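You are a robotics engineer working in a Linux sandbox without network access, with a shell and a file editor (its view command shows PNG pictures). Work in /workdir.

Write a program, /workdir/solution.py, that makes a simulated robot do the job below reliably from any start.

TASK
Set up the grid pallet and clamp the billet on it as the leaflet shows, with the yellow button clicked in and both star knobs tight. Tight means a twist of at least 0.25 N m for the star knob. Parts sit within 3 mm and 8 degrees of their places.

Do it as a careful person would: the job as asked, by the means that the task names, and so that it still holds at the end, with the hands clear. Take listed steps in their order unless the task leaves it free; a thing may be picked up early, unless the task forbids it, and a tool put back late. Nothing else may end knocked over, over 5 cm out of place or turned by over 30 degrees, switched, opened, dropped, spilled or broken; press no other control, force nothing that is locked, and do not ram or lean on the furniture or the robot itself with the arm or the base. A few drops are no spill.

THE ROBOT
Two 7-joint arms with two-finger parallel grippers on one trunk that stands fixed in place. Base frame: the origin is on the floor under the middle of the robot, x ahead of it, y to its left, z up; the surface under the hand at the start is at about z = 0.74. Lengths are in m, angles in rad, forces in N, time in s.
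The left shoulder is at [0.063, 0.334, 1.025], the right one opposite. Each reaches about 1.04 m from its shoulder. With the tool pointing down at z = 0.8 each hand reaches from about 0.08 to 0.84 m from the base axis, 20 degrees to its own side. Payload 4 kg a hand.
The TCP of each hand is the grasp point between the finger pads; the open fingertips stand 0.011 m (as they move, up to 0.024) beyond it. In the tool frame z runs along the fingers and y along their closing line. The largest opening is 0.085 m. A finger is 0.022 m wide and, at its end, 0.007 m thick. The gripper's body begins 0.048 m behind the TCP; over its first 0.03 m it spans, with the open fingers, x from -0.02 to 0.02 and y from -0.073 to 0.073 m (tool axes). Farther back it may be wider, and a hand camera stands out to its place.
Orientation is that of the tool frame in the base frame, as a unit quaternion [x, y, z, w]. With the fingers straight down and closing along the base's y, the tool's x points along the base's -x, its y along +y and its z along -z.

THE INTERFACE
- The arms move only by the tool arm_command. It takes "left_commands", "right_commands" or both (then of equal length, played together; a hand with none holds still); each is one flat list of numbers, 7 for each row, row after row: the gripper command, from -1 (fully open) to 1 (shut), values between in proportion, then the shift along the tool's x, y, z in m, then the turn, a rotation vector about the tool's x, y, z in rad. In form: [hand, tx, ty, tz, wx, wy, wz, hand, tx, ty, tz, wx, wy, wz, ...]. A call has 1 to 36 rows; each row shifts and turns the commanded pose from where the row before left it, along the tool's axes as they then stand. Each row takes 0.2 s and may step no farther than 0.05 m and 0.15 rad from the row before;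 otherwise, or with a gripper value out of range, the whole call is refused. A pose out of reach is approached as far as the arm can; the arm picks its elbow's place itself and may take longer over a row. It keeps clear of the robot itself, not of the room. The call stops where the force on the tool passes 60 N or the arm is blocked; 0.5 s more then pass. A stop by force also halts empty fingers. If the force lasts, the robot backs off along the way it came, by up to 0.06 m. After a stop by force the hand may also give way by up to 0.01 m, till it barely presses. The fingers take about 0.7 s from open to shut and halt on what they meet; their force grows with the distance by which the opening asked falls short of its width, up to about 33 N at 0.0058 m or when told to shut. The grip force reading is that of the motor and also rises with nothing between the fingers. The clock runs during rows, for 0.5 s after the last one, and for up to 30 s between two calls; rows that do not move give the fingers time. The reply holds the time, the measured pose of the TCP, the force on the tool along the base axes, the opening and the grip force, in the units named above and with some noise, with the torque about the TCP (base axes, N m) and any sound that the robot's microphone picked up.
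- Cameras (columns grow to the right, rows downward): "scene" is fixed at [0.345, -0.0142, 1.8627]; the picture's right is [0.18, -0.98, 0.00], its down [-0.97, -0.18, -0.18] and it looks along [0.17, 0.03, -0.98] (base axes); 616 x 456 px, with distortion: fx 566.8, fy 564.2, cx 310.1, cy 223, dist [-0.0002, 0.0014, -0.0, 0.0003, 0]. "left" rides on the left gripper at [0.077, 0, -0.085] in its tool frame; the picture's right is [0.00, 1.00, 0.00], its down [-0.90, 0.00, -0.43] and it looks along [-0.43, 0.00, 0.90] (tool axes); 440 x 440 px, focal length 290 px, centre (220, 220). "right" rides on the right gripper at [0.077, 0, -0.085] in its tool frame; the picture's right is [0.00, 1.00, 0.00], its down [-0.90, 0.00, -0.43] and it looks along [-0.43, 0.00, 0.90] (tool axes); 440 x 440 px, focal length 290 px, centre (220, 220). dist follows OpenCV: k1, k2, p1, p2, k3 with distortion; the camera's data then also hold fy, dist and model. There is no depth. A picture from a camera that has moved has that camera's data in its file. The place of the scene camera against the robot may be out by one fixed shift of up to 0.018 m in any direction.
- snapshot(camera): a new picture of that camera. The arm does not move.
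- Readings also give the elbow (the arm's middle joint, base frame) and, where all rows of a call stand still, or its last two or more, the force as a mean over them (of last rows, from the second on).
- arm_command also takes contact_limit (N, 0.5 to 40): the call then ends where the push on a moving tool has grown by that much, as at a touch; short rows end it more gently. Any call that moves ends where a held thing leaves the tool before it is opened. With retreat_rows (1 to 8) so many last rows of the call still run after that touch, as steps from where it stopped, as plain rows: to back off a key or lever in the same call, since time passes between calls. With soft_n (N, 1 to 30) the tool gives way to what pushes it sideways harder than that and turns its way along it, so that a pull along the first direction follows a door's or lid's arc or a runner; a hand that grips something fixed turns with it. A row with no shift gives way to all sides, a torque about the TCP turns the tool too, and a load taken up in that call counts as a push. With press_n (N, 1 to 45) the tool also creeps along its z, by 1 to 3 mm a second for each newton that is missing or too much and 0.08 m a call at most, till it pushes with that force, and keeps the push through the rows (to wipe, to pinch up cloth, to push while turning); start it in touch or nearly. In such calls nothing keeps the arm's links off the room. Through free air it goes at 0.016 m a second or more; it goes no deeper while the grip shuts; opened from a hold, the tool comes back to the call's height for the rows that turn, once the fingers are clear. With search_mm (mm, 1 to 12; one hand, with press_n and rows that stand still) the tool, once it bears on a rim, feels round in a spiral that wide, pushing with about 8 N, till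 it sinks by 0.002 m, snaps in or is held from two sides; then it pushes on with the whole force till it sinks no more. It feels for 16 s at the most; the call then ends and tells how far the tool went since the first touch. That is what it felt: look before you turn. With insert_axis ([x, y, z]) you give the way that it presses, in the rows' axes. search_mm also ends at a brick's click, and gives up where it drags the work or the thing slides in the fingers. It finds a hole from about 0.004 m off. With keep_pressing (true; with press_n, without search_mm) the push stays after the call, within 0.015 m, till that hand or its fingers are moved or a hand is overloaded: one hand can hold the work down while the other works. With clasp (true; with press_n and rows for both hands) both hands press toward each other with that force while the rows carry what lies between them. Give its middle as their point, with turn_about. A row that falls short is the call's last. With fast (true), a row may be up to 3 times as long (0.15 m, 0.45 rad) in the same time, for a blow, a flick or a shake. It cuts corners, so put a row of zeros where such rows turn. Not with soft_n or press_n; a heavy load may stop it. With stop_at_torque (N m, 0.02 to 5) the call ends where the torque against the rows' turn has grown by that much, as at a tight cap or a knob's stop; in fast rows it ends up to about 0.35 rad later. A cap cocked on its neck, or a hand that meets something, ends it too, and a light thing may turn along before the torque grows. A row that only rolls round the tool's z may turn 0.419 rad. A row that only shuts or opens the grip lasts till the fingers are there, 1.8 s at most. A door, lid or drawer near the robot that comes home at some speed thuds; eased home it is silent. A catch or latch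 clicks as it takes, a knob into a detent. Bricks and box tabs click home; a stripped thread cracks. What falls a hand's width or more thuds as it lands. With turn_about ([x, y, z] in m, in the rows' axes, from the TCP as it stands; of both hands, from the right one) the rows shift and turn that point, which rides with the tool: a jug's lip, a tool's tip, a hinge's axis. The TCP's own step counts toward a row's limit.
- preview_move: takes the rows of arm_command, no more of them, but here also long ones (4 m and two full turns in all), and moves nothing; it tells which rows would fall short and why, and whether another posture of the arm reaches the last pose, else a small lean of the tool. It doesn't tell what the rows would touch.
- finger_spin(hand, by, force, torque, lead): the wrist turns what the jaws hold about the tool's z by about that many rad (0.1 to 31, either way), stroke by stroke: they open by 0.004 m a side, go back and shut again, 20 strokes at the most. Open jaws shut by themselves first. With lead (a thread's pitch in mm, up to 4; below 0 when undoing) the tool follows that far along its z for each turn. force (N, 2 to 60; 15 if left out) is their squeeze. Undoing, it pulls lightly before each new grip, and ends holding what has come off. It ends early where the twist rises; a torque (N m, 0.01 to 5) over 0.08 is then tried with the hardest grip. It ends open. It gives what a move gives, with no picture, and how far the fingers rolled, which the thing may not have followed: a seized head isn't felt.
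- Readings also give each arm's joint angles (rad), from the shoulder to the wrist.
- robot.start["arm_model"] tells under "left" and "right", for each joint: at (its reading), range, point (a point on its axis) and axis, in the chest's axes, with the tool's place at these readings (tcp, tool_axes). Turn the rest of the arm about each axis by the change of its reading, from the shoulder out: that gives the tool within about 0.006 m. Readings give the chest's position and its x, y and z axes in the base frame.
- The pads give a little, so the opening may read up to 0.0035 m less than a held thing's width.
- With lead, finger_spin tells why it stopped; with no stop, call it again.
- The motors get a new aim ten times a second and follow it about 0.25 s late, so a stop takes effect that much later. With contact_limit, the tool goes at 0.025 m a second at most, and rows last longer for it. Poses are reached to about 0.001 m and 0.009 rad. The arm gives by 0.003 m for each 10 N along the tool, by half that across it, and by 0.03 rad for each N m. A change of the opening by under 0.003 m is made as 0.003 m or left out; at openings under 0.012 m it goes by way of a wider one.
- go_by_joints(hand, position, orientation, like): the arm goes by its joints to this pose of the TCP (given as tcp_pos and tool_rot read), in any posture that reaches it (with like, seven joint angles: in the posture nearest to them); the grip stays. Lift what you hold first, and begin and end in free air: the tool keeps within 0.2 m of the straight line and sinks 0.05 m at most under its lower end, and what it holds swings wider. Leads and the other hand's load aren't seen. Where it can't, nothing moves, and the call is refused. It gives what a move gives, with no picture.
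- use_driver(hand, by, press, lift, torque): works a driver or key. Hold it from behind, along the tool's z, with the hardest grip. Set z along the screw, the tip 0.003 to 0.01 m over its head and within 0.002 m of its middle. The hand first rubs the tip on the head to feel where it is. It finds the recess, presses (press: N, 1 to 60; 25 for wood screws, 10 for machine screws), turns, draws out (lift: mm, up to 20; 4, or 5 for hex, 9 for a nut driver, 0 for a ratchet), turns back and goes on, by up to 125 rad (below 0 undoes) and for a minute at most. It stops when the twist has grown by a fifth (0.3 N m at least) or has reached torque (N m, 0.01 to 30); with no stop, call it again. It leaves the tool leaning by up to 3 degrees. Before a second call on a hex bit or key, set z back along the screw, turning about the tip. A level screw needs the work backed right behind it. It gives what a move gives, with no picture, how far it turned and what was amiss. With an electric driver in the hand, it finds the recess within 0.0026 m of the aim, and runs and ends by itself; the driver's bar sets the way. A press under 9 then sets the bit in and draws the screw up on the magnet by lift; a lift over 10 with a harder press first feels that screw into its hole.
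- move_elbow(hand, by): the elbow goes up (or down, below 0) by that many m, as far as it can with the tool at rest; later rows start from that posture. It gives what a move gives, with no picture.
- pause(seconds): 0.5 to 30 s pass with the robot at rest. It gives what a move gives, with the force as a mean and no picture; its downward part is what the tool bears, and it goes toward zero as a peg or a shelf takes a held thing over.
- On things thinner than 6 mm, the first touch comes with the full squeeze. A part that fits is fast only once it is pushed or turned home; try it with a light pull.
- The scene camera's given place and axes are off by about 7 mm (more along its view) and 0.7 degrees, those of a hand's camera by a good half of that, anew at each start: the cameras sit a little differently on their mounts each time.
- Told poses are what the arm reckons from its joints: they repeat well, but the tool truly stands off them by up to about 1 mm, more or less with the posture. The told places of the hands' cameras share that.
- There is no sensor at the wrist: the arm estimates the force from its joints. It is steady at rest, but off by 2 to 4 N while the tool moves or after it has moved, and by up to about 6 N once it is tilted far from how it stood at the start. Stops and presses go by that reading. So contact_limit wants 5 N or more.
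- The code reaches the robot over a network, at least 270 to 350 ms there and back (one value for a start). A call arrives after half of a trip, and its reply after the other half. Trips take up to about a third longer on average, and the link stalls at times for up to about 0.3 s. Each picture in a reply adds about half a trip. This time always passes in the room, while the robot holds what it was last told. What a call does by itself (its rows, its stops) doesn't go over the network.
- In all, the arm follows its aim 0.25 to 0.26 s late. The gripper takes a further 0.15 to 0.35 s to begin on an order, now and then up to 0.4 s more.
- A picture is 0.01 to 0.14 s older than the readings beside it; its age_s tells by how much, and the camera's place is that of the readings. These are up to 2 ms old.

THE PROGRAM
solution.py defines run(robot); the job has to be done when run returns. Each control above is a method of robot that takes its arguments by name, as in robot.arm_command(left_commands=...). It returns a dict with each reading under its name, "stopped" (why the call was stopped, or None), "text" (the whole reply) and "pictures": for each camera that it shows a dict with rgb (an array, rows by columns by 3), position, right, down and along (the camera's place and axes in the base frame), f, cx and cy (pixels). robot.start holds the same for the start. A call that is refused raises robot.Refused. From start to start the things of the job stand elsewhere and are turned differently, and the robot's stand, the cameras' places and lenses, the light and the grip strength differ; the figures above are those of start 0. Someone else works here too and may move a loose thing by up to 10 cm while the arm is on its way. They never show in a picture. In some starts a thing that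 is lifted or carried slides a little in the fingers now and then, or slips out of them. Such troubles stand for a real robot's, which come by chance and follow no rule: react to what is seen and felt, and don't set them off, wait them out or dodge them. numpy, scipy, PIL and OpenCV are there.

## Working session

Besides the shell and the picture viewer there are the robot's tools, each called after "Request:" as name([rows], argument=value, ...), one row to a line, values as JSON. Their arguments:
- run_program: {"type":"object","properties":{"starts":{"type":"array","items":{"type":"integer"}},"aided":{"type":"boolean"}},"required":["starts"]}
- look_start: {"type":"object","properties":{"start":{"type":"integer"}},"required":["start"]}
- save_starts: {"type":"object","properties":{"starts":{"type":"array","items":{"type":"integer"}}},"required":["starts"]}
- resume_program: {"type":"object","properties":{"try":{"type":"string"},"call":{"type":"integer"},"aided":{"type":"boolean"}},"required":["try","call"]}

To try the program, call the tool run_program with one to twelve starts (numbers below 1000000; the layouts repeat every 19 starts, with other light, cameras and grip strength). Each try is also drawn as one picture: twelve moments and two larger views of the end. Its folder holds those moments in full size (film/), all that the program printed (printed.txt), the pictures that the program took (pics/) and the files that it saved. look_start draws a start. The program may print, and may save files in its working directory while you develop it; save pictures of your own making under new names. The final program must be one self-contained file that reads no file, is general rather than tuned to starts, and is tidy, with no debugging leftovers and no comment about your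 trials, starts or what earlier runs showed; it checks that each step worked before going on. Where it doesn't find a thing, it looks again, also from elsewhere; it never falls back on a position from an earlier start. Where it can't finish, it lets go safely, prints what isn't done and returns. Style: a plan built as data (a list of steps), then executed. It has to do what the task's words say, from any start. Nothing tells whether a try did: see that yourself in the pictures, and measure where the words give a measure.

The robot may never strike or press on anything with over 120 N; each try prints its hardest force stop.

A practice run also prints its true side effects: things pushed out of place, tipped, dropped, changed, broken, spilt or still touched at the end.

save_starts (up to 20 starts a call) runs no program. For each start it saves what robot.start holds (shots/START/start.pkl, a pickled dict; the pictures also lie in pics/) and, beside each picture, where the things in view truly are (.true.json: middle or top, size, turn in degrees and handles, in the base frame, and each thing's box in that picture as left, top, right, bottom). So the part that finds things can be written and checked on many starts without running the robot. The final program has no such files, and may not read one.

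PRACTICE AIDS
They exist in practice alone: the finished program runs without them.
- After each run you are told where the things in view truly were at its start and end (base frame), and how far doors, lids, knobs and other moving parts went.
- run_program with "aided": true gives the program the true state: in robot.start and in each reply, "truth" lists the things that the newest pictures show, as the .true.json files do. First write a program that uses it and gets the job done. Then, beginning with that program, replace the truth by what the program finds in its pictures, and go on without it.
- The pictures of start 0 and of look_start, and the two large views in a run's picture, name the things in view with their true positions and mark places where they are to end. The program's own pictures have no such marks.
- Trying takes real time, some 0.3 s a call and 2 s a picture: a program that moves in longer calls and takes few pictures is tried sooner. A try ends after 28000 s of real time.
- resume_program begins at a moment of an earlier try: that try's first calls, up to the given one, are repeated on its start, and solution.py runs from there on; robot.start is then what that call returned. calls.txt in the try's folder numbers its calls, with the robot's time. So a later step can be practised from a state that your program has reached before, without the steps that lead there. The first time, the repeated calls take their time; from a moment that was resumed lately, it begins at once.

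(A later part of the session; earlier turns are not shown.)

```bash
cd /workdir; cat src/c_view.py src/c_view2.py
```

```text
# ---------------------------------------------------------------- pictures

CAMERA = frame(np.array([[0, -0.9026, -0.4305], [1, 0, 0], [0, -0.4305, 0.9026]]), (0.077, 0, -0.085))


class View:
    """A picture of a hand's camera as colour channels; what the gripper hides is blank."""

    def __init__(self, picture, mount, opening):
        axes = np.array([picture["right"], picture["down"], picture["along"]]).T
        self.told = frame(Rotation.from_matrix(axes).as_matrix(), picture["position"])
        self.mount = mount
        self.focal, self.centre = picture["f"], np.array([picture["cx"], picture["cy"]]) - 0.5
        rgb = cv2.GaussianBlur(picture["rgb"].astype(np.float32), (0, 0), 0.6) + 1
        self.size = len(rgb)
        blank = np.ones(rgb.shape[:2], np.uint8)
        blank[1:-1, 1:-1] = 0
        for corners in gripper(opening)[:PIECES_IN_VIEW]:
            self.cover(blank, apply(self.tool, corners))
        seen = rgb[blank == 0]
        r, g, b = np.moveaxis(rgb / np.median(seen / seen.mean(1, keepdims=True), axis=0), 2, 0)
        layers = np.stack([(r + g + b) / 3, b - np.maximum(r, g), g - np.maximum(r, b),
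                           r - g - abs(g - b), np.minimum(r, g) - b]).clip(0)
        layers /= np.median(layers[GREY][blank == 0])
        layers[:, blank > 0] = np.nan
        self.layers = layers.reshape(-1, rgb.shape[1])

    @property
    def camera(self):
        return self.told @ twist(self.mount)

    @property
    def tool(self):
        return self.told @ inv(CAMERA)

    def pixels(self, local):
        return local[..., :2] / np.maximum(local[..., 2:], 0.01) * self.focal + self.centre

    def cover(self, mask, corners):
        outline = cv2.convexHull(self.pixels(apply(inv(self.camera), corners)).astype(np.int32))
        cv2.fillConvexPoly(mask, outline, 1)
        cv2.polylines(mask, [outline], True, 1, 4)

    def sample(self, channel, pixels):
        pixels = pixels.astype(np.float32).clip(0, self.size - 1)
        rows = pixels[..., 1] + np.float32(self.size) * np.asarray(channel, np.float32)
        return cv2.remap(self.layers, pixels[..., 0], rows, cv2.INTER_LINEAR)

    def shows(self, point):
        return bool(np.isfinite(self.sample(GREY, self.pixels(apply(inv(self.camera), point))[None, None])))


def hidden(points, eye, shape, pose):
    """Which points the shape hides from the eye."""
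    points, eye = apply(inv(pose), points), apply(inv(pose), eye)
    result = np.zeros(len(points), bool)
    for solid in shape.solids:
        near = points @ solid.core[:, :3].T + solid.core[:, 3]
        far = solid.core[:, :3] @ eye + solid.core[:, 3]
        crossing = near / (near - far + 1e-12)
        enter = np.where(near > far, crossing, 0).max(1)
        leave = np.where(near > far, 1, crossing).min(1)
        result |= np.maximum(enter, 0) < leave
    return result


class Contour:
    """The edges of a shape that a view should show, in the camera's axes and as pixels."""

    def __init__(self, view, shape, pose, others=(), most=2000):
        camera = view.camera
        eye = apply(inv(pose), camera[:3, 3])
        edges = shape.edges
        rays = eye - edges[:, :3]
        front_a, front_b = (edges[:, 6:9] * rays).sum(1) > 0, (edges[:, 9:12] * rays).sum(1) > 0
        crease = front_a & front_b & ((edges[:, 6:9] * edges[:, 9:12]).sum(1) < 0.75)
        index = np.flatnonzero((front_a != front_b) | crease)
        stride = 1 + len(index) // most
        index = index[::stride]
        points = apply(pose, edges[index, :3])
        clear = ~hidden(points, camera[:3, 3], shape, pose)
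        sight = unit(apply(pose, shape.centre) - camera[:3, 3])
        for other in others:
            offset = other.centre - camera[:3, 3]
            if np.linalg.norm(offset - sight * (offset @ sight)) < other.shape.radius + 1.3 * shape.radius:
                clear &= ~hidden(points, camera[:3, 3], other.shape, other.pose)
        self.index = index[clear]
        edges, self.crease = edges[self.index], crease[self.index]
        relative = inv(camera) @ pose
        self.points = apply(relative, edges[:, :3])
        across = np.cross(unit(self.points), edges[:, 3:6] @ relative[:3, :3].T)
        outward = (edges[:, 6:9] + edges[:, 9:12]) @ relative[:3, :3].T
        self.across = unit(across) * np.sign((across * outward).sum(1, keepdims=True))
        self.pixels, self.normals = view.pixels(self.points), unit(self.across[:, :2])
        scale = view.focal / np.maximum(self.points[:, 2], 0.01)
        self.gain = scale / np.linalg.norm(self.across[:, :2], axis=1).clip(0.1)
        upper = np.maximum(edges[:, 6:9] @ pose[2, :3], edges[:, 9:12] @ pose[2, :3]) > 0.8
        bend = 1 - (edges[:, 6:9] * edges[:, 9:12]).sum(1)
        salience = np.where(upper, 1, edges[:, 16]) * np.where(self.crease & (edges[:, 16] == 1), 0.4 * bend, 1)
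        self.weights = stride * edges[:, 12] * np.linalg.norm(across, axis=1) * scale * salience
        self.exactness = edges[:, 15]
        self.channels = np.where(self.crease, GREY, edges[:, 13])[:, None]
        self.signs = np.where(self.crease, 0, edges[:, 14])[:, None]
        self.view = view

    def sample(self, pixels):
        return self.view.sample(GREY, pixels) + 0.3, self.view.sample(self.channels, pixels)

    def contrast(self, grey_in, paint_in, grey_out, paint_out):
        """The step in brightness or in depth of colour, counted in the sense that the paint asks for."""
        steps = np.where(self.channels == GREY, 2 * (grey_in - grey_out) / (grey_in + grey_out),
                         paint_in / grey_in - paint_out / grey_out)
        return np.where(self.signs == 0, abs(steps), (steps * self.signs).clip(0))

    def find_edges(self, reach):
        """For each sample the distance to the likeliest edge in pixels, and the trust in it."""
        offsets = np.arange(-np.ceil(reach) - 2, np.ceil(reach) + 2.1, 0.5)
        grey, paint = self.sample(self.pixels[:, None] + self.normals[:, None] * offsets[:, None])
        wide = self.contrast(grey[:, :-8], paint[:, :-8], grey[:, 8:], paint[:, 8:])
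        narrow = self.contrast(grey[:, 2:-6], paint[:, 2:-6], grey[:, 6:-2], paint[:, 6:-2])
        contrast = np.nan_to_num(np.where(self.channels == GREY, narrow, 0.7 * wide))
        slope = np.hypot(grey[:, 1:-5] - grey[:, 5:-1], (paint[:, 1:-5] - paint[:, 5:-1]) * (self.channels != GREY))
        before, here, after = slope[:, :-2], slope[:, 1:-1], slope[:, 2:]
        offsets = offsets[4:-4]
        peak = (here >= before) & (here > after)
        best = (peak * np.sqrt(contrast) * np.exp(-0.7 * (offsets / reach) ** 2)).argmax(1)
        before, here, after, peak, contrast = (a[np.arange(len(best)), best] for a in (before, here, after, peak, contrast))
        distance = offsets[best] + np.where(peak, 0.25 * (after - before) / (2 * here - before - after).clip(1e-6), 0)
        self.weights = self.weights * np.isfinite(wide[:, len(offsets) // 2])
        return distance, peak * contrast ** 2 / (contrast ** 2 + 0.07 ** 2)


SLIDE = np.diag([0.01, 0.01, 0.001, 0.002, 0.002, 0.3])
FREE = np.diag([0.01, 0.01, 0.005, 0.15, 0.15, 0.3])
BEARINGS = np.array([[np.cos(angle), np.sin(angle)] for angle in np.arange(6) * np.pi / 6])
MOUNT_SPREAD = np.array([0.004, 0.004, 0.004, 0.01, 0.01, 0.01])


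@dataclass
class Match:
    pose: np.ndarray
    support: float          # the share of the expected edges that the pictures show, the worst bearing counting half
    evidence: float         # their length, less a part of that of all expected edges


def fit(shape, pose, views, freedom=SLIDE, reaches=(4, 3, 2, 1.5), others=(), mount=None):
    """Moves a shape onto its edges in the views.

    The rows of freedom are the likely shifts and turns about its centre. A mount is fitted along.
    """
    centre, start = apply(pose, shape.centre), pose
    count = len(freedom)
    state = np.r_[np.zeros(count), [] if mount is None else mount / MOUNT_SPREAD]
    for reach in reaches:
        normal, gradient = np.eye(len(state)), -state
        found, total = np.zeros(len(BEARINGS)), np.full(len(BEARINGS), 8.0)
        for view in views:
            contour = Contour(view, shape, pose, others)
            if not len(contour.index):
                continue
            distance, trust = contour.find_edges(reach)
            camera = view.camera
            across = contour.across @ camera[:3, :3].T
            slopes = np.c_[across, np.cross(apply(camera, contour.points) - centre, across)] @ freedom.T
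            if mount is not None:
                slopes = np.c_[slopes, -np.c_[contour.across, np.cross(contour.points, contour.across)] * MOUNT_SPREAD]
            slopes *= contour.gain[:, None]
            spread = 1.8 + 30 * (0.25 * MM * contour.gain) ** 2
            weights = contour.weights * contour.exactness * trust / spread / (1 + (2.5 * distance / reach) ** 2)
            normal += slopes.T @ (slopes * weights[:, None])
            gradient = gradient + slopes.T @ (weights * distance)
            slack = (0.7 + 0.4 * MM * contour.gain) / contour.exactness ** 0.3
            shares = contour.weights[:, None] * (unit(across[:, :2]) @ BEARINGS.T) ** 2
            found += (trust * np.exp(-0.5 * (distance / slack) ** 2)) @ shares
            total += shares.sum(0)
        state = state + np.linalg.solve(normal, gradient)
        move = state[:count] @ freedom
        pose = frame(rot(move[3:]), centre + move[:3]) @ shifted(start, -centre)
        if mount is not None:
            mount[:] = state[count:] * MOUNT_SPREAD
    support = (found.sum() / total.sum() + (found / total).min()) / 2
    return Match(pose, support, (support - 0.45) * total.mean())


def resting(shape, rotation, x, y, floor):
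    """The pose of a shape with its centre over (x, y) and its lowest point on a floor."""
    centre = rotation @ shape.centre
    return frame(rotation, (x - centre[0], y - centre[1], floor - (shape.corners @ rotation[2]).min()))


def search(shape, poses, views, radius, others=()):
    """Tries each pose at all places within a radius and fits the best of them."""
    step = np.clip(shape.radius / 20, 2 * MM, 8 * MM)
    ticks = np.arange(-(radius // step), radius // step + 1) * step
    shifts = np.array([(x, y, 0) for x in ticks for y in ticks if np.hypot(x, y) <= radius])
    ranked = []
    for pose in poses:
        found, total = np.zeros(len(shifts)), np.full(len(shifts), 15.0)
        for view in views[:3] if shape.radius < 0.1 else views:
            contour = Contour(view, shape, pose, others, most=90)
            if not len(contour.index):
                continue
            places = view.pixels(contour.points[:, None] + shifts @ view.camera[:3, :3])
            width = (contour.normals * (0.8 * step * view.focal / contour.points[:, 2:].clip(0.05)).clip(1.5))[:, None]
            strength = contour.contrast(*contour.sample(places - width), *contour.sample(places + width))
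            found += contour.weights @ np.nan_to_num(strength / (strength + 0.15))
            total += contour.weights @ (np.isfinite(strength) + 0.03)
        best = np.argmax(found / total)
        ranked.append((found[best] / total[best], shifted(pose, shifts[best])))
    ranked.sort(key=lambda entry: -entry[0])
    reaches = np.array([4, 3, 2, 1.5]) * (step / (2 * MM)) ** np.array([0.7, 0.5, 0.3, 0])
    return max((fit(shape, pose, views, SLIDE, reaches, others) for _, pose in ranked[:8]),
               key=lambda match: match.evidence)
```

```bash
cd /workdir; cat src/c_view3.py
```

```text
# ---------------------------------------------------------------- the parts

PITCH, PEG, PALLET_HEIGHT = 30, 11, 25
GRID = {column + str(row + 1): np.array([(index - 3) * PITCH, (row - 2) * PITCH])
        for index, column in enumerate("ABCDEFG") for row in range(5)}
STUDS = ("B3", "F3")
UPRIGHT, FLIPPED, LYING = (0, 0), (0, 180), (0, 90)
# Ways to pinch a part: which of its solids, along which axis, and at what extra cost.
ENDWISE, ACROSS, FLATWISE = ([0], 0, 0.0), ([0], 1, 0.0), ([0], 2, 0.5)
PEG_HANDLES = (ACROSS, ([1], 1, 1.0), ([0, 1], 2, 1.0))


@dataclass(eq=False)
class Kind:
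    """A sort of thing. Its frame has z up as it is mounted, and the origin on its seat."""
    name: str
    shape: Shape
    count: int
    rests: list             # the turns (degrees about x, y) in which it can lie
    symmetry: int           # how many turns about z look alike; 0 for round things
    spot: tuple             # its paint, height and half width (mm) as seen from afar
    handles: tuple = (ACROSS,)
    steady_rests: tuple = (UPRIGHT, LYING)

    def rest_poses(self, x, y, floor, rests=None, steps=None):
        steps = steps or 12 * int(np.ceil(self.shape.radius / 0.02).clip(1, 6))
        poses = []
        for rest in rests or self.rests:
            turns = np.arange(steps) * 2 * np.pi / steps
            if sum(rest) % 180 == 0:
                turns = turns[:steps // self.symmetry] if self.symmetry else [0.0]
            tilt = rot(np.radians([*rest, 0]))
            poses += [resting(self.shape, rot(Z * turn) @ tilt, x, y, floor) for turn in turns]
        return poses


def pegged(radius, height, paint, chamfer=0.0, peg_paint=STEEL):
    return Shape([rod(radius, 0, height, paint, (0, chamfer)), rod(4.8, -PEG, 0, peg_paint, (1.5, 0))])


def star(z):
    angles = np.arange(48) * np.pi / 24
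    radii = 17.5 + 1.5 * np.cos(6 * angles)
    return np.c_[radii * np.cos(angles), radii * np.sin(angles), np.full(48, z)]


def extruded(profile, half_width, paint, spacing=2.5):
    return loft([[(x, y, z) for x, z in profile] for y in (half_width, -half_width)], paint, spacing)


def rack(half_length, half_width, holes):
    return Shape([block((-half_length, half_length), (-half_width, half_width), (0, 22), METAL, 5)],
                 [hole(5.5, 22, BRIGHT, x, y) for x, y in holes])


PALLET = Kind("pallet", Shape(
    [block((-112.2, 112.2), (-82.2, 82.2), (-PALLET_HEIGHT, 0), METAL, 6),
     block((-112, 112), (-85, -82.2), (-PALLET_HEIGHT, 0), RED, 6)]
    + [rod(4, 0, 70, STEEL, (0, 0), *GRID[name]) for name in STUDS],
    [hole(5.1, 0, BRIGHT, *GRID[name]) for name in GRID if name not in STUDS]),
    1, [UPRIGHT], 1, (BRIGHT, 25, 90))
LEAFLET = Kind("leaflet", Shape([extruded([(0, 4), (1, 4), (162, 283), (161, 283)], 210, STEEL, 8),
                                 rod(1, 0, 4, STEEL)]),
               1, [UPRIGHT], 1, (BRIGHT, 100, 120))
BIG_RACK = Kind("big rack", rack(70, 46, [(x, y) for x in (-48, 0, 48) for y in (-24, 24)]),
                2, [UPRIGHT], 2, (BRIGHT, 24, 45))
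SMALL_RACK = Kind("small rack", rack(50, 30, [(-30, 6), (30, 6)]), 1, [UPRIGHT], 1, (BRIGHT, 24, 45))
BILLET = Kind("billet", Shape([block((-51.4, 51.4), (-29, 29), (0, 23.5), METAL, 4)]),
              1, [UPRIGHT, (90, 0)], 2, (BRIGHT, 24, 45), (ACROSS, FLATWISE), [UPRIGHT])
JAW = Kind("side jaw", Shape(
    [block((-41.7, 41.7), (-9.6, 19.6), (0.3, 27.7), GREEN), block((-40, 40), (19.6, 23), (14, 27), STEEL)]
    + [rod(4.8, -PEG, 0.3, STEEL, (1.5, 0), x) for x in (-PITCH, PITCH)]),
    1, [(-78, 0), (-34, 0), (90, 0), (180, 0), UPRIGHT], 1, (GREEN, 18, 30),
    (ENDWISE, FLATWISE), [(-78, 0), (-34, 0), (90, 0)])
KNOB = Kind("star knob", Shape([loft([star(7), star(21.5)], RED, inset=1.5), rod(10, 0, 7, STEEL)],
                               [hole(4.3, 21.5, BRIGHT)]), 2, [UPRIGHT, FLIPPED, LYING], 6, (RED, 18, 18))
PIN = Kind("stop pin", pegged(7.8, 29.7, BLUE), 3, [UPRIGHT, LYING, FLIPPED], 0, (BLUE, 24, 10), PEG_HANDLES)
PAD = Kind("rest pad", pegged(8.4, 11.7, BRASS), 4, [UPRIGHT, LYING, (0, 68), FLIPPED], 0, (YELLOW, 15, 10), PEG_HANDLES)
BUTTON = Kind("button", pegged(9.8, 14.4, YELLOW, 1.0, YELLOW), 1, [UPRIGHT, LYING, (0, 65), FLIPPED], 0, (YELLOW, 15, 10), PEG_HANDLES)
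STRAP = Kind("strap clamp", Shape([extruded([(-42, 0), (34, 0), (34, 6), (21.5, 13.5), (-42, 13.5)], 12, BLACK)],
                                  [hole(4.9, 13.5, BRIGHT), hole(4.9, 0, BRIGHT, facing=-1)]),
             2, [UPRIGHT, FLIPPED, (90, 0), (-90, 0)], 1, (BLACK, 15, 16), (ENDWISE, ACROSS, FLATWISE), [UPRIGHT, (90, 0), (-90, 0)])
POST = Kind("heel post", pegged(8.9, 35.7, BLACK), 2, [UPRIGHT, LYING, FLIPPED], 0, (BLACK, 15, 16), PEG_HANDLES)
WASHER = Kind("washer", Shape([rod(10.8, 0, 8.6, METAL)], [hole(4.7, 8.6, BRIGHT), hole(4.7, 0, BRIGHT, facing=-1)]),
              2, [UPRIGHT, LYING], 0, (BLACK, 8.6, 4), steady_rests=[UPRIGHT])

# They are searched for in this order, so that no kind takes the place of a larger look-alike.
FLAT_TOPS = (PALLET, BIG_RACK, SMALL_RACK, BILLET)
KINDS = (PALLET, LEAFLET, BIG_RACK, SMALL_RACK, BILLET, JAW, KNOB, PIN, BUTTON, PAD, STRAP, POST, WASHER)


@dataclass(eq=False)
class Thing:
    kind: Kind
    pose: np.ndarray
    support: float = 1.0
    placed: bool = False

    @property
    def shape(self):
        return self.kind.shape

    @property
    def centre(self):
        return apply(self.pose, self.shape.centre)

    @property
    def corners(self):
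        return apply(self.pose, self.shape.corners)

    @property
    def top(self):
        return apply(self.pose, self.shape.solids[0].corners)[:, 2].max()

    def holds(self, point, margin):
        local = apply(inv(self.pose), point)
        return any((solid.core[:, :3] @ local + solid.core[:, 3]).max() < margin for solid in self.shape.solids)


# ---------------------------------------------------------------- finding things

MAP_STEP = 2 * MM
MAP = np.stack(np.meshgrid(np.arange(0.18, 1.0, MAP_STEP), np.arange(-0.72, 0.62, MAP_STEP), [TABLE_Z],
                           indexing="ij"), -1)[:, :, 0].astype(np.float32)
FOUND, SURE = 0.5, 0.64
DEBUG = 0  #DEV


def spots(kind, views, known):
    """Places where the views show a spot of the kind's paint and size that no known thing explains."""
    paint, height, size = kind.spot
    see_through = () if kind in (*FLAT_TOPS, LEAFLET, WASHER) else FLAT_TOPS
    total, count = np.zeros((2, *MAP.shape[:2]), np.float32)
    for view in views:
        explained = np.zeros((view.size, view.size), np.uint8)
        for thing in known:
            for solid in thing.shape.solids if thing.kind not in see_through else ():
                view.cover(explained, apply(thing.pose, solid.corners))
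        pixels = view.pixels(apply(inv(view.camera) @ flat(0, 0, height * MM), MAP)).astype(np.float32)
        grey = view.sample(GREY, pixels)
        if paint.channel == GREY:
            value = paint.sign * np.log(grey).clip(-0.8, 0 if see_through else 0.6)
        else:
            value = view.sample(paint.channel, pixels) / (grey + 0.3)
        usable = np.isfinite(value) & (cv2.remap(explained, pixels, None, cv2.INTER_NEAREST) == 0)
        total += np.where(usable, value, 0)
        count += usable
    mean, seen = total / np.maximum(count, 1), (count > 0).astype(np.float32)

    def average(width):
        sigma = width * MM / MAP_STEP
        return cv2.GaussianBlur(mean, (0, 0), sigma) / (cv2.GaussianBlur(seen, (0, 0), sigma) + 0.2)

    strength = average(size / 2) - (average(1.4 * size) if size < 20 else 0)
    peaks = (strength > 0.04) & (strength == cv2.dilate(strength, np.ones((7, 7))))
    return MAP[peaks][np.argsort(-strength[peaks])] + Z * height * MM


def best_views(point, views):
    """The views that show a point, the closest and most central first."""
    def awkwardness(view):
        local = apply(inv(view.camera), point)
        return np.linalg.norm(local) ** 3 / local[2] ** 2
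    return sorted((view for view in views if view.shows(point)), key=awkwardness)[:6]


def recognise(kind, point, views, known, radius=None):
    """The thing of this kind that best explains the views near a point, on the table or on something."""
    if kind is not LEAFLET:
        views = best_views(point, views)
    radius = radius or 0.55 * kind.shape.radius + 0.006
    under = [thing for thing in known if kind not in FLAT_TOPS and thing.kind in (*FLAT_TOPS, STRAP, WASHER)
             and thing.holds(np.r_[point[:2], thing.top - 2 * MM], 0.02)]
    floors = {TABLE_Z} | {round(thing.top - sunk * MM, 3) for thing in under for sunk in (0, PEG)}
    best = Match(flat(*point), 0.0, -np.inf)
    for floor in sorted(floors, key=lambda floor: abs(floor - TABLE_Z)):
        if views and floor >= TABLE_Z and best.support < SURE:
            poses = [pose for pose in kind.rest_poses(*point[:2], floor) if kind is not LEAFLET or pose[0, 0] > 0.9]
            match = search(kind.shape, poses, views, radius, known)
            if 0.35 < match.support < FOUND and len(views) > 1:
                leaning = fit(kind.shape, match.pose, views, FREE, others=known)
                match = leaning if leaning.support > match.support + 0.12 else match
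            centre = apply(match.pose, kind.shape.centre)
            if DEBUG: print(kind.name,point,floor,len(views),centre,round(match.pose[2,2],2),round(match.support,2),round(match.evidence))  #DEV
            if match.evidence > best.evidence and not any(other.holds(centre, 0.002) for other in known):
                best = match
    return Thing(kind, best.pose, best.support)


def find_missing(kind, views, known):
    """Adds to the known things those of a kind that are lacking and that the views show."""
    lacking = kind.count - sum(thing.kind is kind for thing in known)
    tried, found = [], []
    while len(tried) < 3 * lacking + 10 and sum(thing.support > SURE for thing in found) < lacking:
        point = next((point for point in spots(kind, views, known + found)
                      if on_table(point, known) and all(np.linalg.norm(point - old) > 0.008 for old in tried)), None)
        if point is None:
            break
        tried.append(point)
        thing = recognise(kind, point, views, known + found)
        if thing.support > FOUND:
            found.append(thing)
    known += sorted(found, key=lambda thing: -thing.support)[:lacking]


def on_table(point, known):
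    offset = point - known[0].centre if known else np.zeros(3)
    return -0.29 < offset[0] < 0.45 and abs(offset[1]) < 0.59
```

```bash
cd /workdir; cat src/d_reach.py src/d_route.py
```

```text
# ---------------------------------------------------------------- reach and clearance

SHOULDER = {"left": np.array([0.06, 0.33, 1.025]), "right": np.array([0.06, -0.33, 1.025])}
JOINT_SIGNS = {"left": np.array([-1, 1, 1, 1, 1, 1, 1]), "right": np.array([1, 1, -1, 1, -1, 1, -1])}
UPPER_ARM, FOREARM, WRIST_TO_TCP = 0.4208, 0.3143, 0.3095
# For each joint: the lowest angle in use, the easy range, and the highest angle in use.
JOINT_RANGES = np.array([[-1.5, -1.1, 1.1, 1.5], [-1.0, -0.5, 1.6, 2.0], [-1.0, -0.5, 0.5, 1.0],
                         [0.28, 0.75, 2.15, 2.45], [-1.9, -1.1, 1.1, 1.9], [0.25, 0.55, 1.65, 1.95],
                         [-2.8, -2.0, 2.0, 2.8]]).T


def posture(hand, tools):
    """The joint angles for poses of the tool, with the elbow on top."""
    wrist = tools[..., :3, 3] - WRIST_TO_TCP * tools[..., :3, 2] - SHOULDER[hand]
    span = np.linalg.norm(wrist, axis=-1)
    swing = np.arctan2(wrist[..., 1], wrist[..., 0])
    bend = np.arccos(((span ** 2 - UPPER_ARM ** 2 - FOREARM ** 2) / (2 * UPPER_ARM * FOREARM)).clip(-1, 1))
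    slope = np.arccos(wrist[..., 2] / span) + np.arctan2(UPPER_ARM * np.sin(bend), FOREARM + UPPER_ARM * np.cos(bend))
    side = np.stack([-np.sin(swing), np.cos(swing), 0 * swing], -1)
    along = np.stack([np.sin(slope) * np.cos(swing), np.sin(slope) * np.sin(swing), np.cos(slope)], -1)
    relative = np.stack([np.cross(side, along), side, along], -2) @ tools[..., :3, :3]
    return np.stack([swing, slope - bend, 0 * swing, bend, np.arctan2(relative[..., 1, 2], relative[..., 0, 2]),
                     np.arccos(relative[..., 2, 2].clip(-1, 1)),
                     np.arctan2(-relative[..., 2, 1], relative[..., 2, 0])], -1)


def strain(angles):
    """0 for an easy posture, rising toward the ends of the joints' ranges and infinite beyond."""
    lowest, low, high, highest = JOINT_RANGES
    excess = np.maximum((low - angles) / (low - lowest), (angles - high) / (highest - high)).clip(0)
    return np.where(excess.max(-1) > 1, np.inf, (excess ** 2).sum(-1))


@cache
def hand_points(*openings):
    """Points all over the hand at these openings (mm), in the tool frame."""
    points = []
    for opening in openings:
        for index, corners in enumerate(gripper(opening * MM)):
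            sides = corners[[4, 2, 1]] - corners[0]
            counts = np.ceil(np.linalg.norm(sides, axis=1) / MM / (7 if index < PIECES_IN_VIEW else 11)).astype(int)
            grid = np.indices(counts + 1).reshape(3, -1).T / counts
            points.append(corners[0] + grid[((grid == 0) | (grid == 1)).any(1)] @ sides)
    return np.unique(np.concatenate(points), axis=0)


def pinch_points(width):
    """The points of the hand while it closes on a thing of that width."""
    return hand_points(round(width / MM), round(opening_for(width) / MM))


class Relief:
    """The height of all that stands on the table in cells of 1 mm, each thing widened by each of the margins."""
    CORNER, CELLS = np.array([0.1, -0.8]), np.array([1000, 1500])
    MARGINS = (2, 4, 7, 14)

    def __init__(self, things, floor=TABLE_Z):
        height = np.full(self.CELLS, floor, np.float32)
        for thing in things:
            for solid in thing.shape.solids:
                corners = apply(thing.pose, solid.corners)
                outline = cv2.convexHull(self.cells(corners)[:, ::-1].astype(np.int32))
                mask = cv2.fillConvexPoly(np.zeros(self.CELLS, np.uint8), outline, 1)
                if thing.kind is LEAFLET:
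                    cv2.polylines(mask, [outline], True, 1, 8)
                    corners = corners + 0.03 * Z
                cells = np.nonzero(mask)
                roofs = np.array([plane for plane in hull_planes(corners) if plane[2] > 0.2])
                places = self.CORNER + np.transpose(cells) * MM
                top = (-(places @ roofs[:, :2].T + roofs[:, 3]) / roofs[:, 2]).min(1)
                height[cells] = np.maximum(height[cells], top.clip(None, corners[:, 2].max()))
        self.heights = np.stack([cv2.dilate(height, cv2.getStructuringElement(cv2.MORPH_ELLIPSE, (2 * margin + 1,) * 2))
                                 for margin in self.MARGINS])

    def cells(self, points):
        return ((points[..., :2] - self.CORNER) / MM + 0.5).astype(int).clip(0, self.CELLS - 1)

    def gaps(self, poses, points):
        """For each pose and margin, the least height of the points over the relief."""
        gaps, heights = np.zeros((len(poses), len(self.MARGINS))), self.heights.reshape(len(self.MARGINS), -1)
        poses, points = np.float32(poses), np.float32(np.r_[points.T, np.ones((1, len(points)))])
        batch = 1 + 30000 // points.shape[1]
        for first in range(0, len(poses), batch):
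            x, y, z = np.moveaxis(poses[first:first + batch, :3] @ points, 1, 0)
            row, column = (((along - np.float32(corner)) / MM + 0.5).clip(0, count - 1).astype(int)
                           for along, corner, count in zip((x, y), self.CORNER, self.CELLS))
            gaps[first:first + batch] = (z - heights.take(row * self.CELLS[1] + column, axis=1)).min(-1).T
        return gaps

    def crowding(self, tools, width):
        """What it costs to have the hand there, round a thing of that width; infinite where there is no room."""
        gaps = self.gaps(tools, pinch_points(width)[::13])
        hopeful = gaps[:, 0] >= 1.5 * MM
        gaps[hopeful] = self.gaps(tools[hopeful], pinch_points(width))
        tight = ((3 * MM - gaps[:, :3]) / (1.5 * MM)).clip(0, 1)
        return np.where(gaps[:, 0] < 1.5 * MM, np.inf, tight @ [0.3, 0.8, 0.3])


def opening_for(width):
    return min(width + 8 * MM, FULL_OPENING)


# ---------------------------------------------------------------- grips and hops

HOP_COST = 3.0


class Grips(NamedTuple):
    poses: np.ndarray       # of the tool, in the part's frame
    widths: np.ndarray
    costs: np.ndarray


def pinches(shape, body, axis, signs, angles):
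    """The grips on a body of a shape that close along an axis: from all round it, with all parts of the pads."""
    closing, reach = np.eye(3)[axis], body[:, axis]
    faces = [body[abs(reach - end) < 0.1 * MM] + closing * (np.ptp(reach) / 2 + reach.min() - end)
             for end in (reach.min(), reach.max())]
    low, high = np.maximum(*(face.min(0) for face in faces)), np.minimum(*(face.max(0) for face in faces))
    contact = np.stack(np.meshgrid(*(np.linspace(a, b, 1 + round(abs(b - a) / MM)) for a, b in zip(low, high))), -1).reshape(-1, 3)
    width = np.ptp(reach) + 0.5 * MM
    tip = fingertip(width)
    for sign, angle in product(signs, angles):
        approach = rot(closing * angle) @ (-Z if axis < 2 else X)
        rotation = np.array([np.cross(sign * closing, approach), sign * closing, approach]).T
        spread = np.ptp(contact @ approach)
        for aside, depth in product(np.arange(-8, 9, 4) * MM, np.arange(5.5 * MM, spread + 7 * MM, MM + spread / 10)):
            pose = frame(rotation, (low + high) / 2 + rotation @ [aside, 0, depth - spread / 2 - tip])
            x, _, z = apply(inv(pose), contact).T
            held = np.c_[x, z][(abs(x) < 9.5 * MM) & (z < tip - MM) & (z > tip - 30 * MM)]
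            x, y, z = apply(inv(pose), shape.edges[:, :3]).T
            in_the_way = ((z < -0.065) | (z < tip - 0.044) & (abs(x) < 0.022)
                          | (abs(y) > width / 2) & (abs(x) < 0.0125) & (z < tip + 1.5 * MM))
            if len(held) >= 5 and not in_the_way.any():
                middle = held.mean(0)
                lever = np.linalg.norm(held - middle, axis=1).mean()
                off_centre = np.linalg.norm(middle - apply(inv(pose), shape.solids[0].corners.mean(0))[::2])
                yield pose, width, 0.5 * (2.5 * MM / lever) ** 2 + 0.3 * (middle[0] / (8 * MM)) ** 2 + (off_centre / (15 * MM)) ** 2


@cache
def grips_of(kind):
    grips = []
    for solids, axis, cost in kind.handles:
        body = np.concatenate([kind.shape.solids[index].corners for index in solids])
        signs = (1, -1) if kind.symmetry == 1 or axis == 2 else (1,)
        angles = np.arange(1 if axis == 2 and not kind.symmetry else 36) * np.pi / 18
        grips += [(pose, width, own + cost) for pose, width, own in pinches(kind.shape, body, axis, signs, angles)]
    return Grips(*map(np.array, zip(*grips)))


def spins_of(kind):
    count = kind.symmetry or 36
    return np.array([flat(0, 0, 0, 2 * np.pi * index / count) for index in range(count)])


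class Station:
    """A pose in which a part is picked up or put down, and what each hand's grips cost there.

    The costs leave out the things around until it is checked. Where the fingers lack room, the part
    may be let go a drop above it. Shunned are poses of the tool that have failed.
    """

    def __init__(self, kind, pose, shunned, cost=0.0, drop=0.0, usable=True):
        self.grips, self.cost, self.checked = grips_of(kind), cost, False
        poses, drops = zip(*product(pose @ spins_of(kind), sorted({0.0, drop})))
        tools = np.array(poses)[None] @ self.grips.poses[:, None]
        tools[..., 2, 3] += drops
        tilts, rolls = np.arccos(-tools[..., 2, 2].clip(-1, 1)), abs(tools[..., 2, 1])
        options = np.nonzero((tilts < 1.15) & (rolls < 0.16) & np.reshape(usable, (-1, 1)))
        self.grip, self.tools, self.poses, self.drops = options[0], tools[options], np.array(poses)[options[1]], np.array(drops)[options[1]]
        common = 1.2 * tilts[options] ** 2 + 10 * rolls[options] + 0.6 * (-self.tools[:, 2, 0]).clip(0) + 0.9 * (self.drops > 0) + 150 * self.drops
        for old in shunned:
            common += 2 * (np.linalg.norm(self.tools - old, axis=(1, 2)) < 0.6) * (
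                np.linalg.norm(self.tools[:, :3, 3] - old[:3, 3], axis=1) < 0.02)
        self.costs = common + np.array([
            np.maximum(*(strain(posture(hand, flat(0, 0, rise) @ self.tools)) for rise in (0, 0.07))) for hand in HANDS])
        self.tabulate(0.7)

    def tabulate(self, doubt):
        """The least cost of putting down and of picking up, for each hand and grip."""
        tables = np.full((2, len(HANDS), len(self.grips.widths)), np.inf)
        for table, costs in zip(tables, (self.costs, np.where(self.drops > 0, np.inf, self.costs))):
            for row, values in zip(table, costs):
                np.minimum.at(row, self.grip, values + doubt)
        self.putting, self.picking = tables.reshape(2, -1)

    def check(self, relief):
        widths = self.grips.widths[self.grip]
        for width in set(widths):
            some = (widths == width) & np.isfinite(self.costs).any(0)
            self.costs[:, some] += relief.crowding(self.tools[some], width)
        self.checked = True
        self.tabulate(0)

    def best(self, hand_index, grip):
        """Of the part's like poses here, the one that suits a grip best, and the drop."""
        index = np.where(self.grip == grip, self.costs[hand_index], np.inf).argmin()
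        return self.poses[index], self.drops[index]


@dataclass
class Hop:
    hand: str
    grip: np.ndarray        # the tool's pose in the part's frame
    width: float
    source: np.ndarray      # the part's poses
    target: np.ndarray
    drop: float
    last: bool
    cost: float             # of all hops up to the goal


def first_hop(source, goal, stops, relief, most=4):
    """The first hop of the cheapest way from source to goal, or None."""
    stations, grips = [source, goal, *stops], source.grips
    while True:
        putting = np.array([station.putting + station.cost for station in stations])
        picking = np.array([station.picking for station in stations]) + np.tile(grips.costs, len(HANDS)) + HOP_COST
        to_go, ways = np.where(np.arange(len(stations)) == 1, 0, np.inf), {1: []}
        for _ in range(most):
            onward = putting + to_go[:, None]
            totals = picking + onward.min(0)
            choices = totals.argmin(1)
            targets = onward.argmin(0)[choices]
            ways |= {index: [(choices[index], targets[index])] + ways[targets[index]]
                     for index in np.flatnonzero(totals.min(1) < to_go)}
            to_go = np.minimum(to_go, totals.min(1))
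        if 0 not in ways:
            return None
        unchecked = [station for station in (source, *(stations[index] for _, index in ways[0])) if not station.checked]
        if not unchecked:
            break
        unchecked[0].check(relief)
    (hand_index, grip), target = divmod(ways[0][0][0], len(grips.widths)), stations[ways[0][0][1]]
    return Hop(HANDS[hand_index], grips.poses[grip], grips.widths[grip], source.best(hand_index, grip)[0],
               *target.best(hand_index, grip), target is goal, to_go[0])


def free_places(kind, pallet, relief):
    """Well-spread places on the table with room for a part and the fingers."""
    room = cv2.distanceTransform((relief.heights[0] <= TABLE_Z + MM).astype(np.uint8), cv2.DIST_L2, 3) * MM
    places = MAP[::8, ::8].reshape(-1, 3)
    offsets = places - pallet.centre
    places = places[(offsets[:, 0] > -0.2) & (offsets[:, 0] < 0.15) & (abs(offsets[:, 1]) < 0.4) & (places[:, 0] > 0.3)]
    room = room[tuple(relief.cells(places).T)] - kind.shape.radius
    chosen = []
    for index in np.argsort(-room.clip(None, 0.07) + 0.03 * np.linalg.norm(places - pallet.centre, axis=1)):
        if room[index] > 0.015 and all(np.linalg.norm(places[index] - place) > 0.13 for place in chosen):
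            chosen.append(places[index])
    return chosen[:10]


def stops_for(kind, pallet, relief, shunned):
    """The stations where a part may be put down on its way, to be gripped anew."""
    return [Station(kind, pose, shunned, 1 - pose[2, 2] + np.linalg.norm(place - pallet.centre), 8 * MM * (kind.symmetry == 0 and pose[2, 2] < 0.5))
            for place in free_places(kind, pallet, relief)
            for pose in kind.rest_poses(*place[:2], TABLE_Z, kind.steady_rests, 12)]
```

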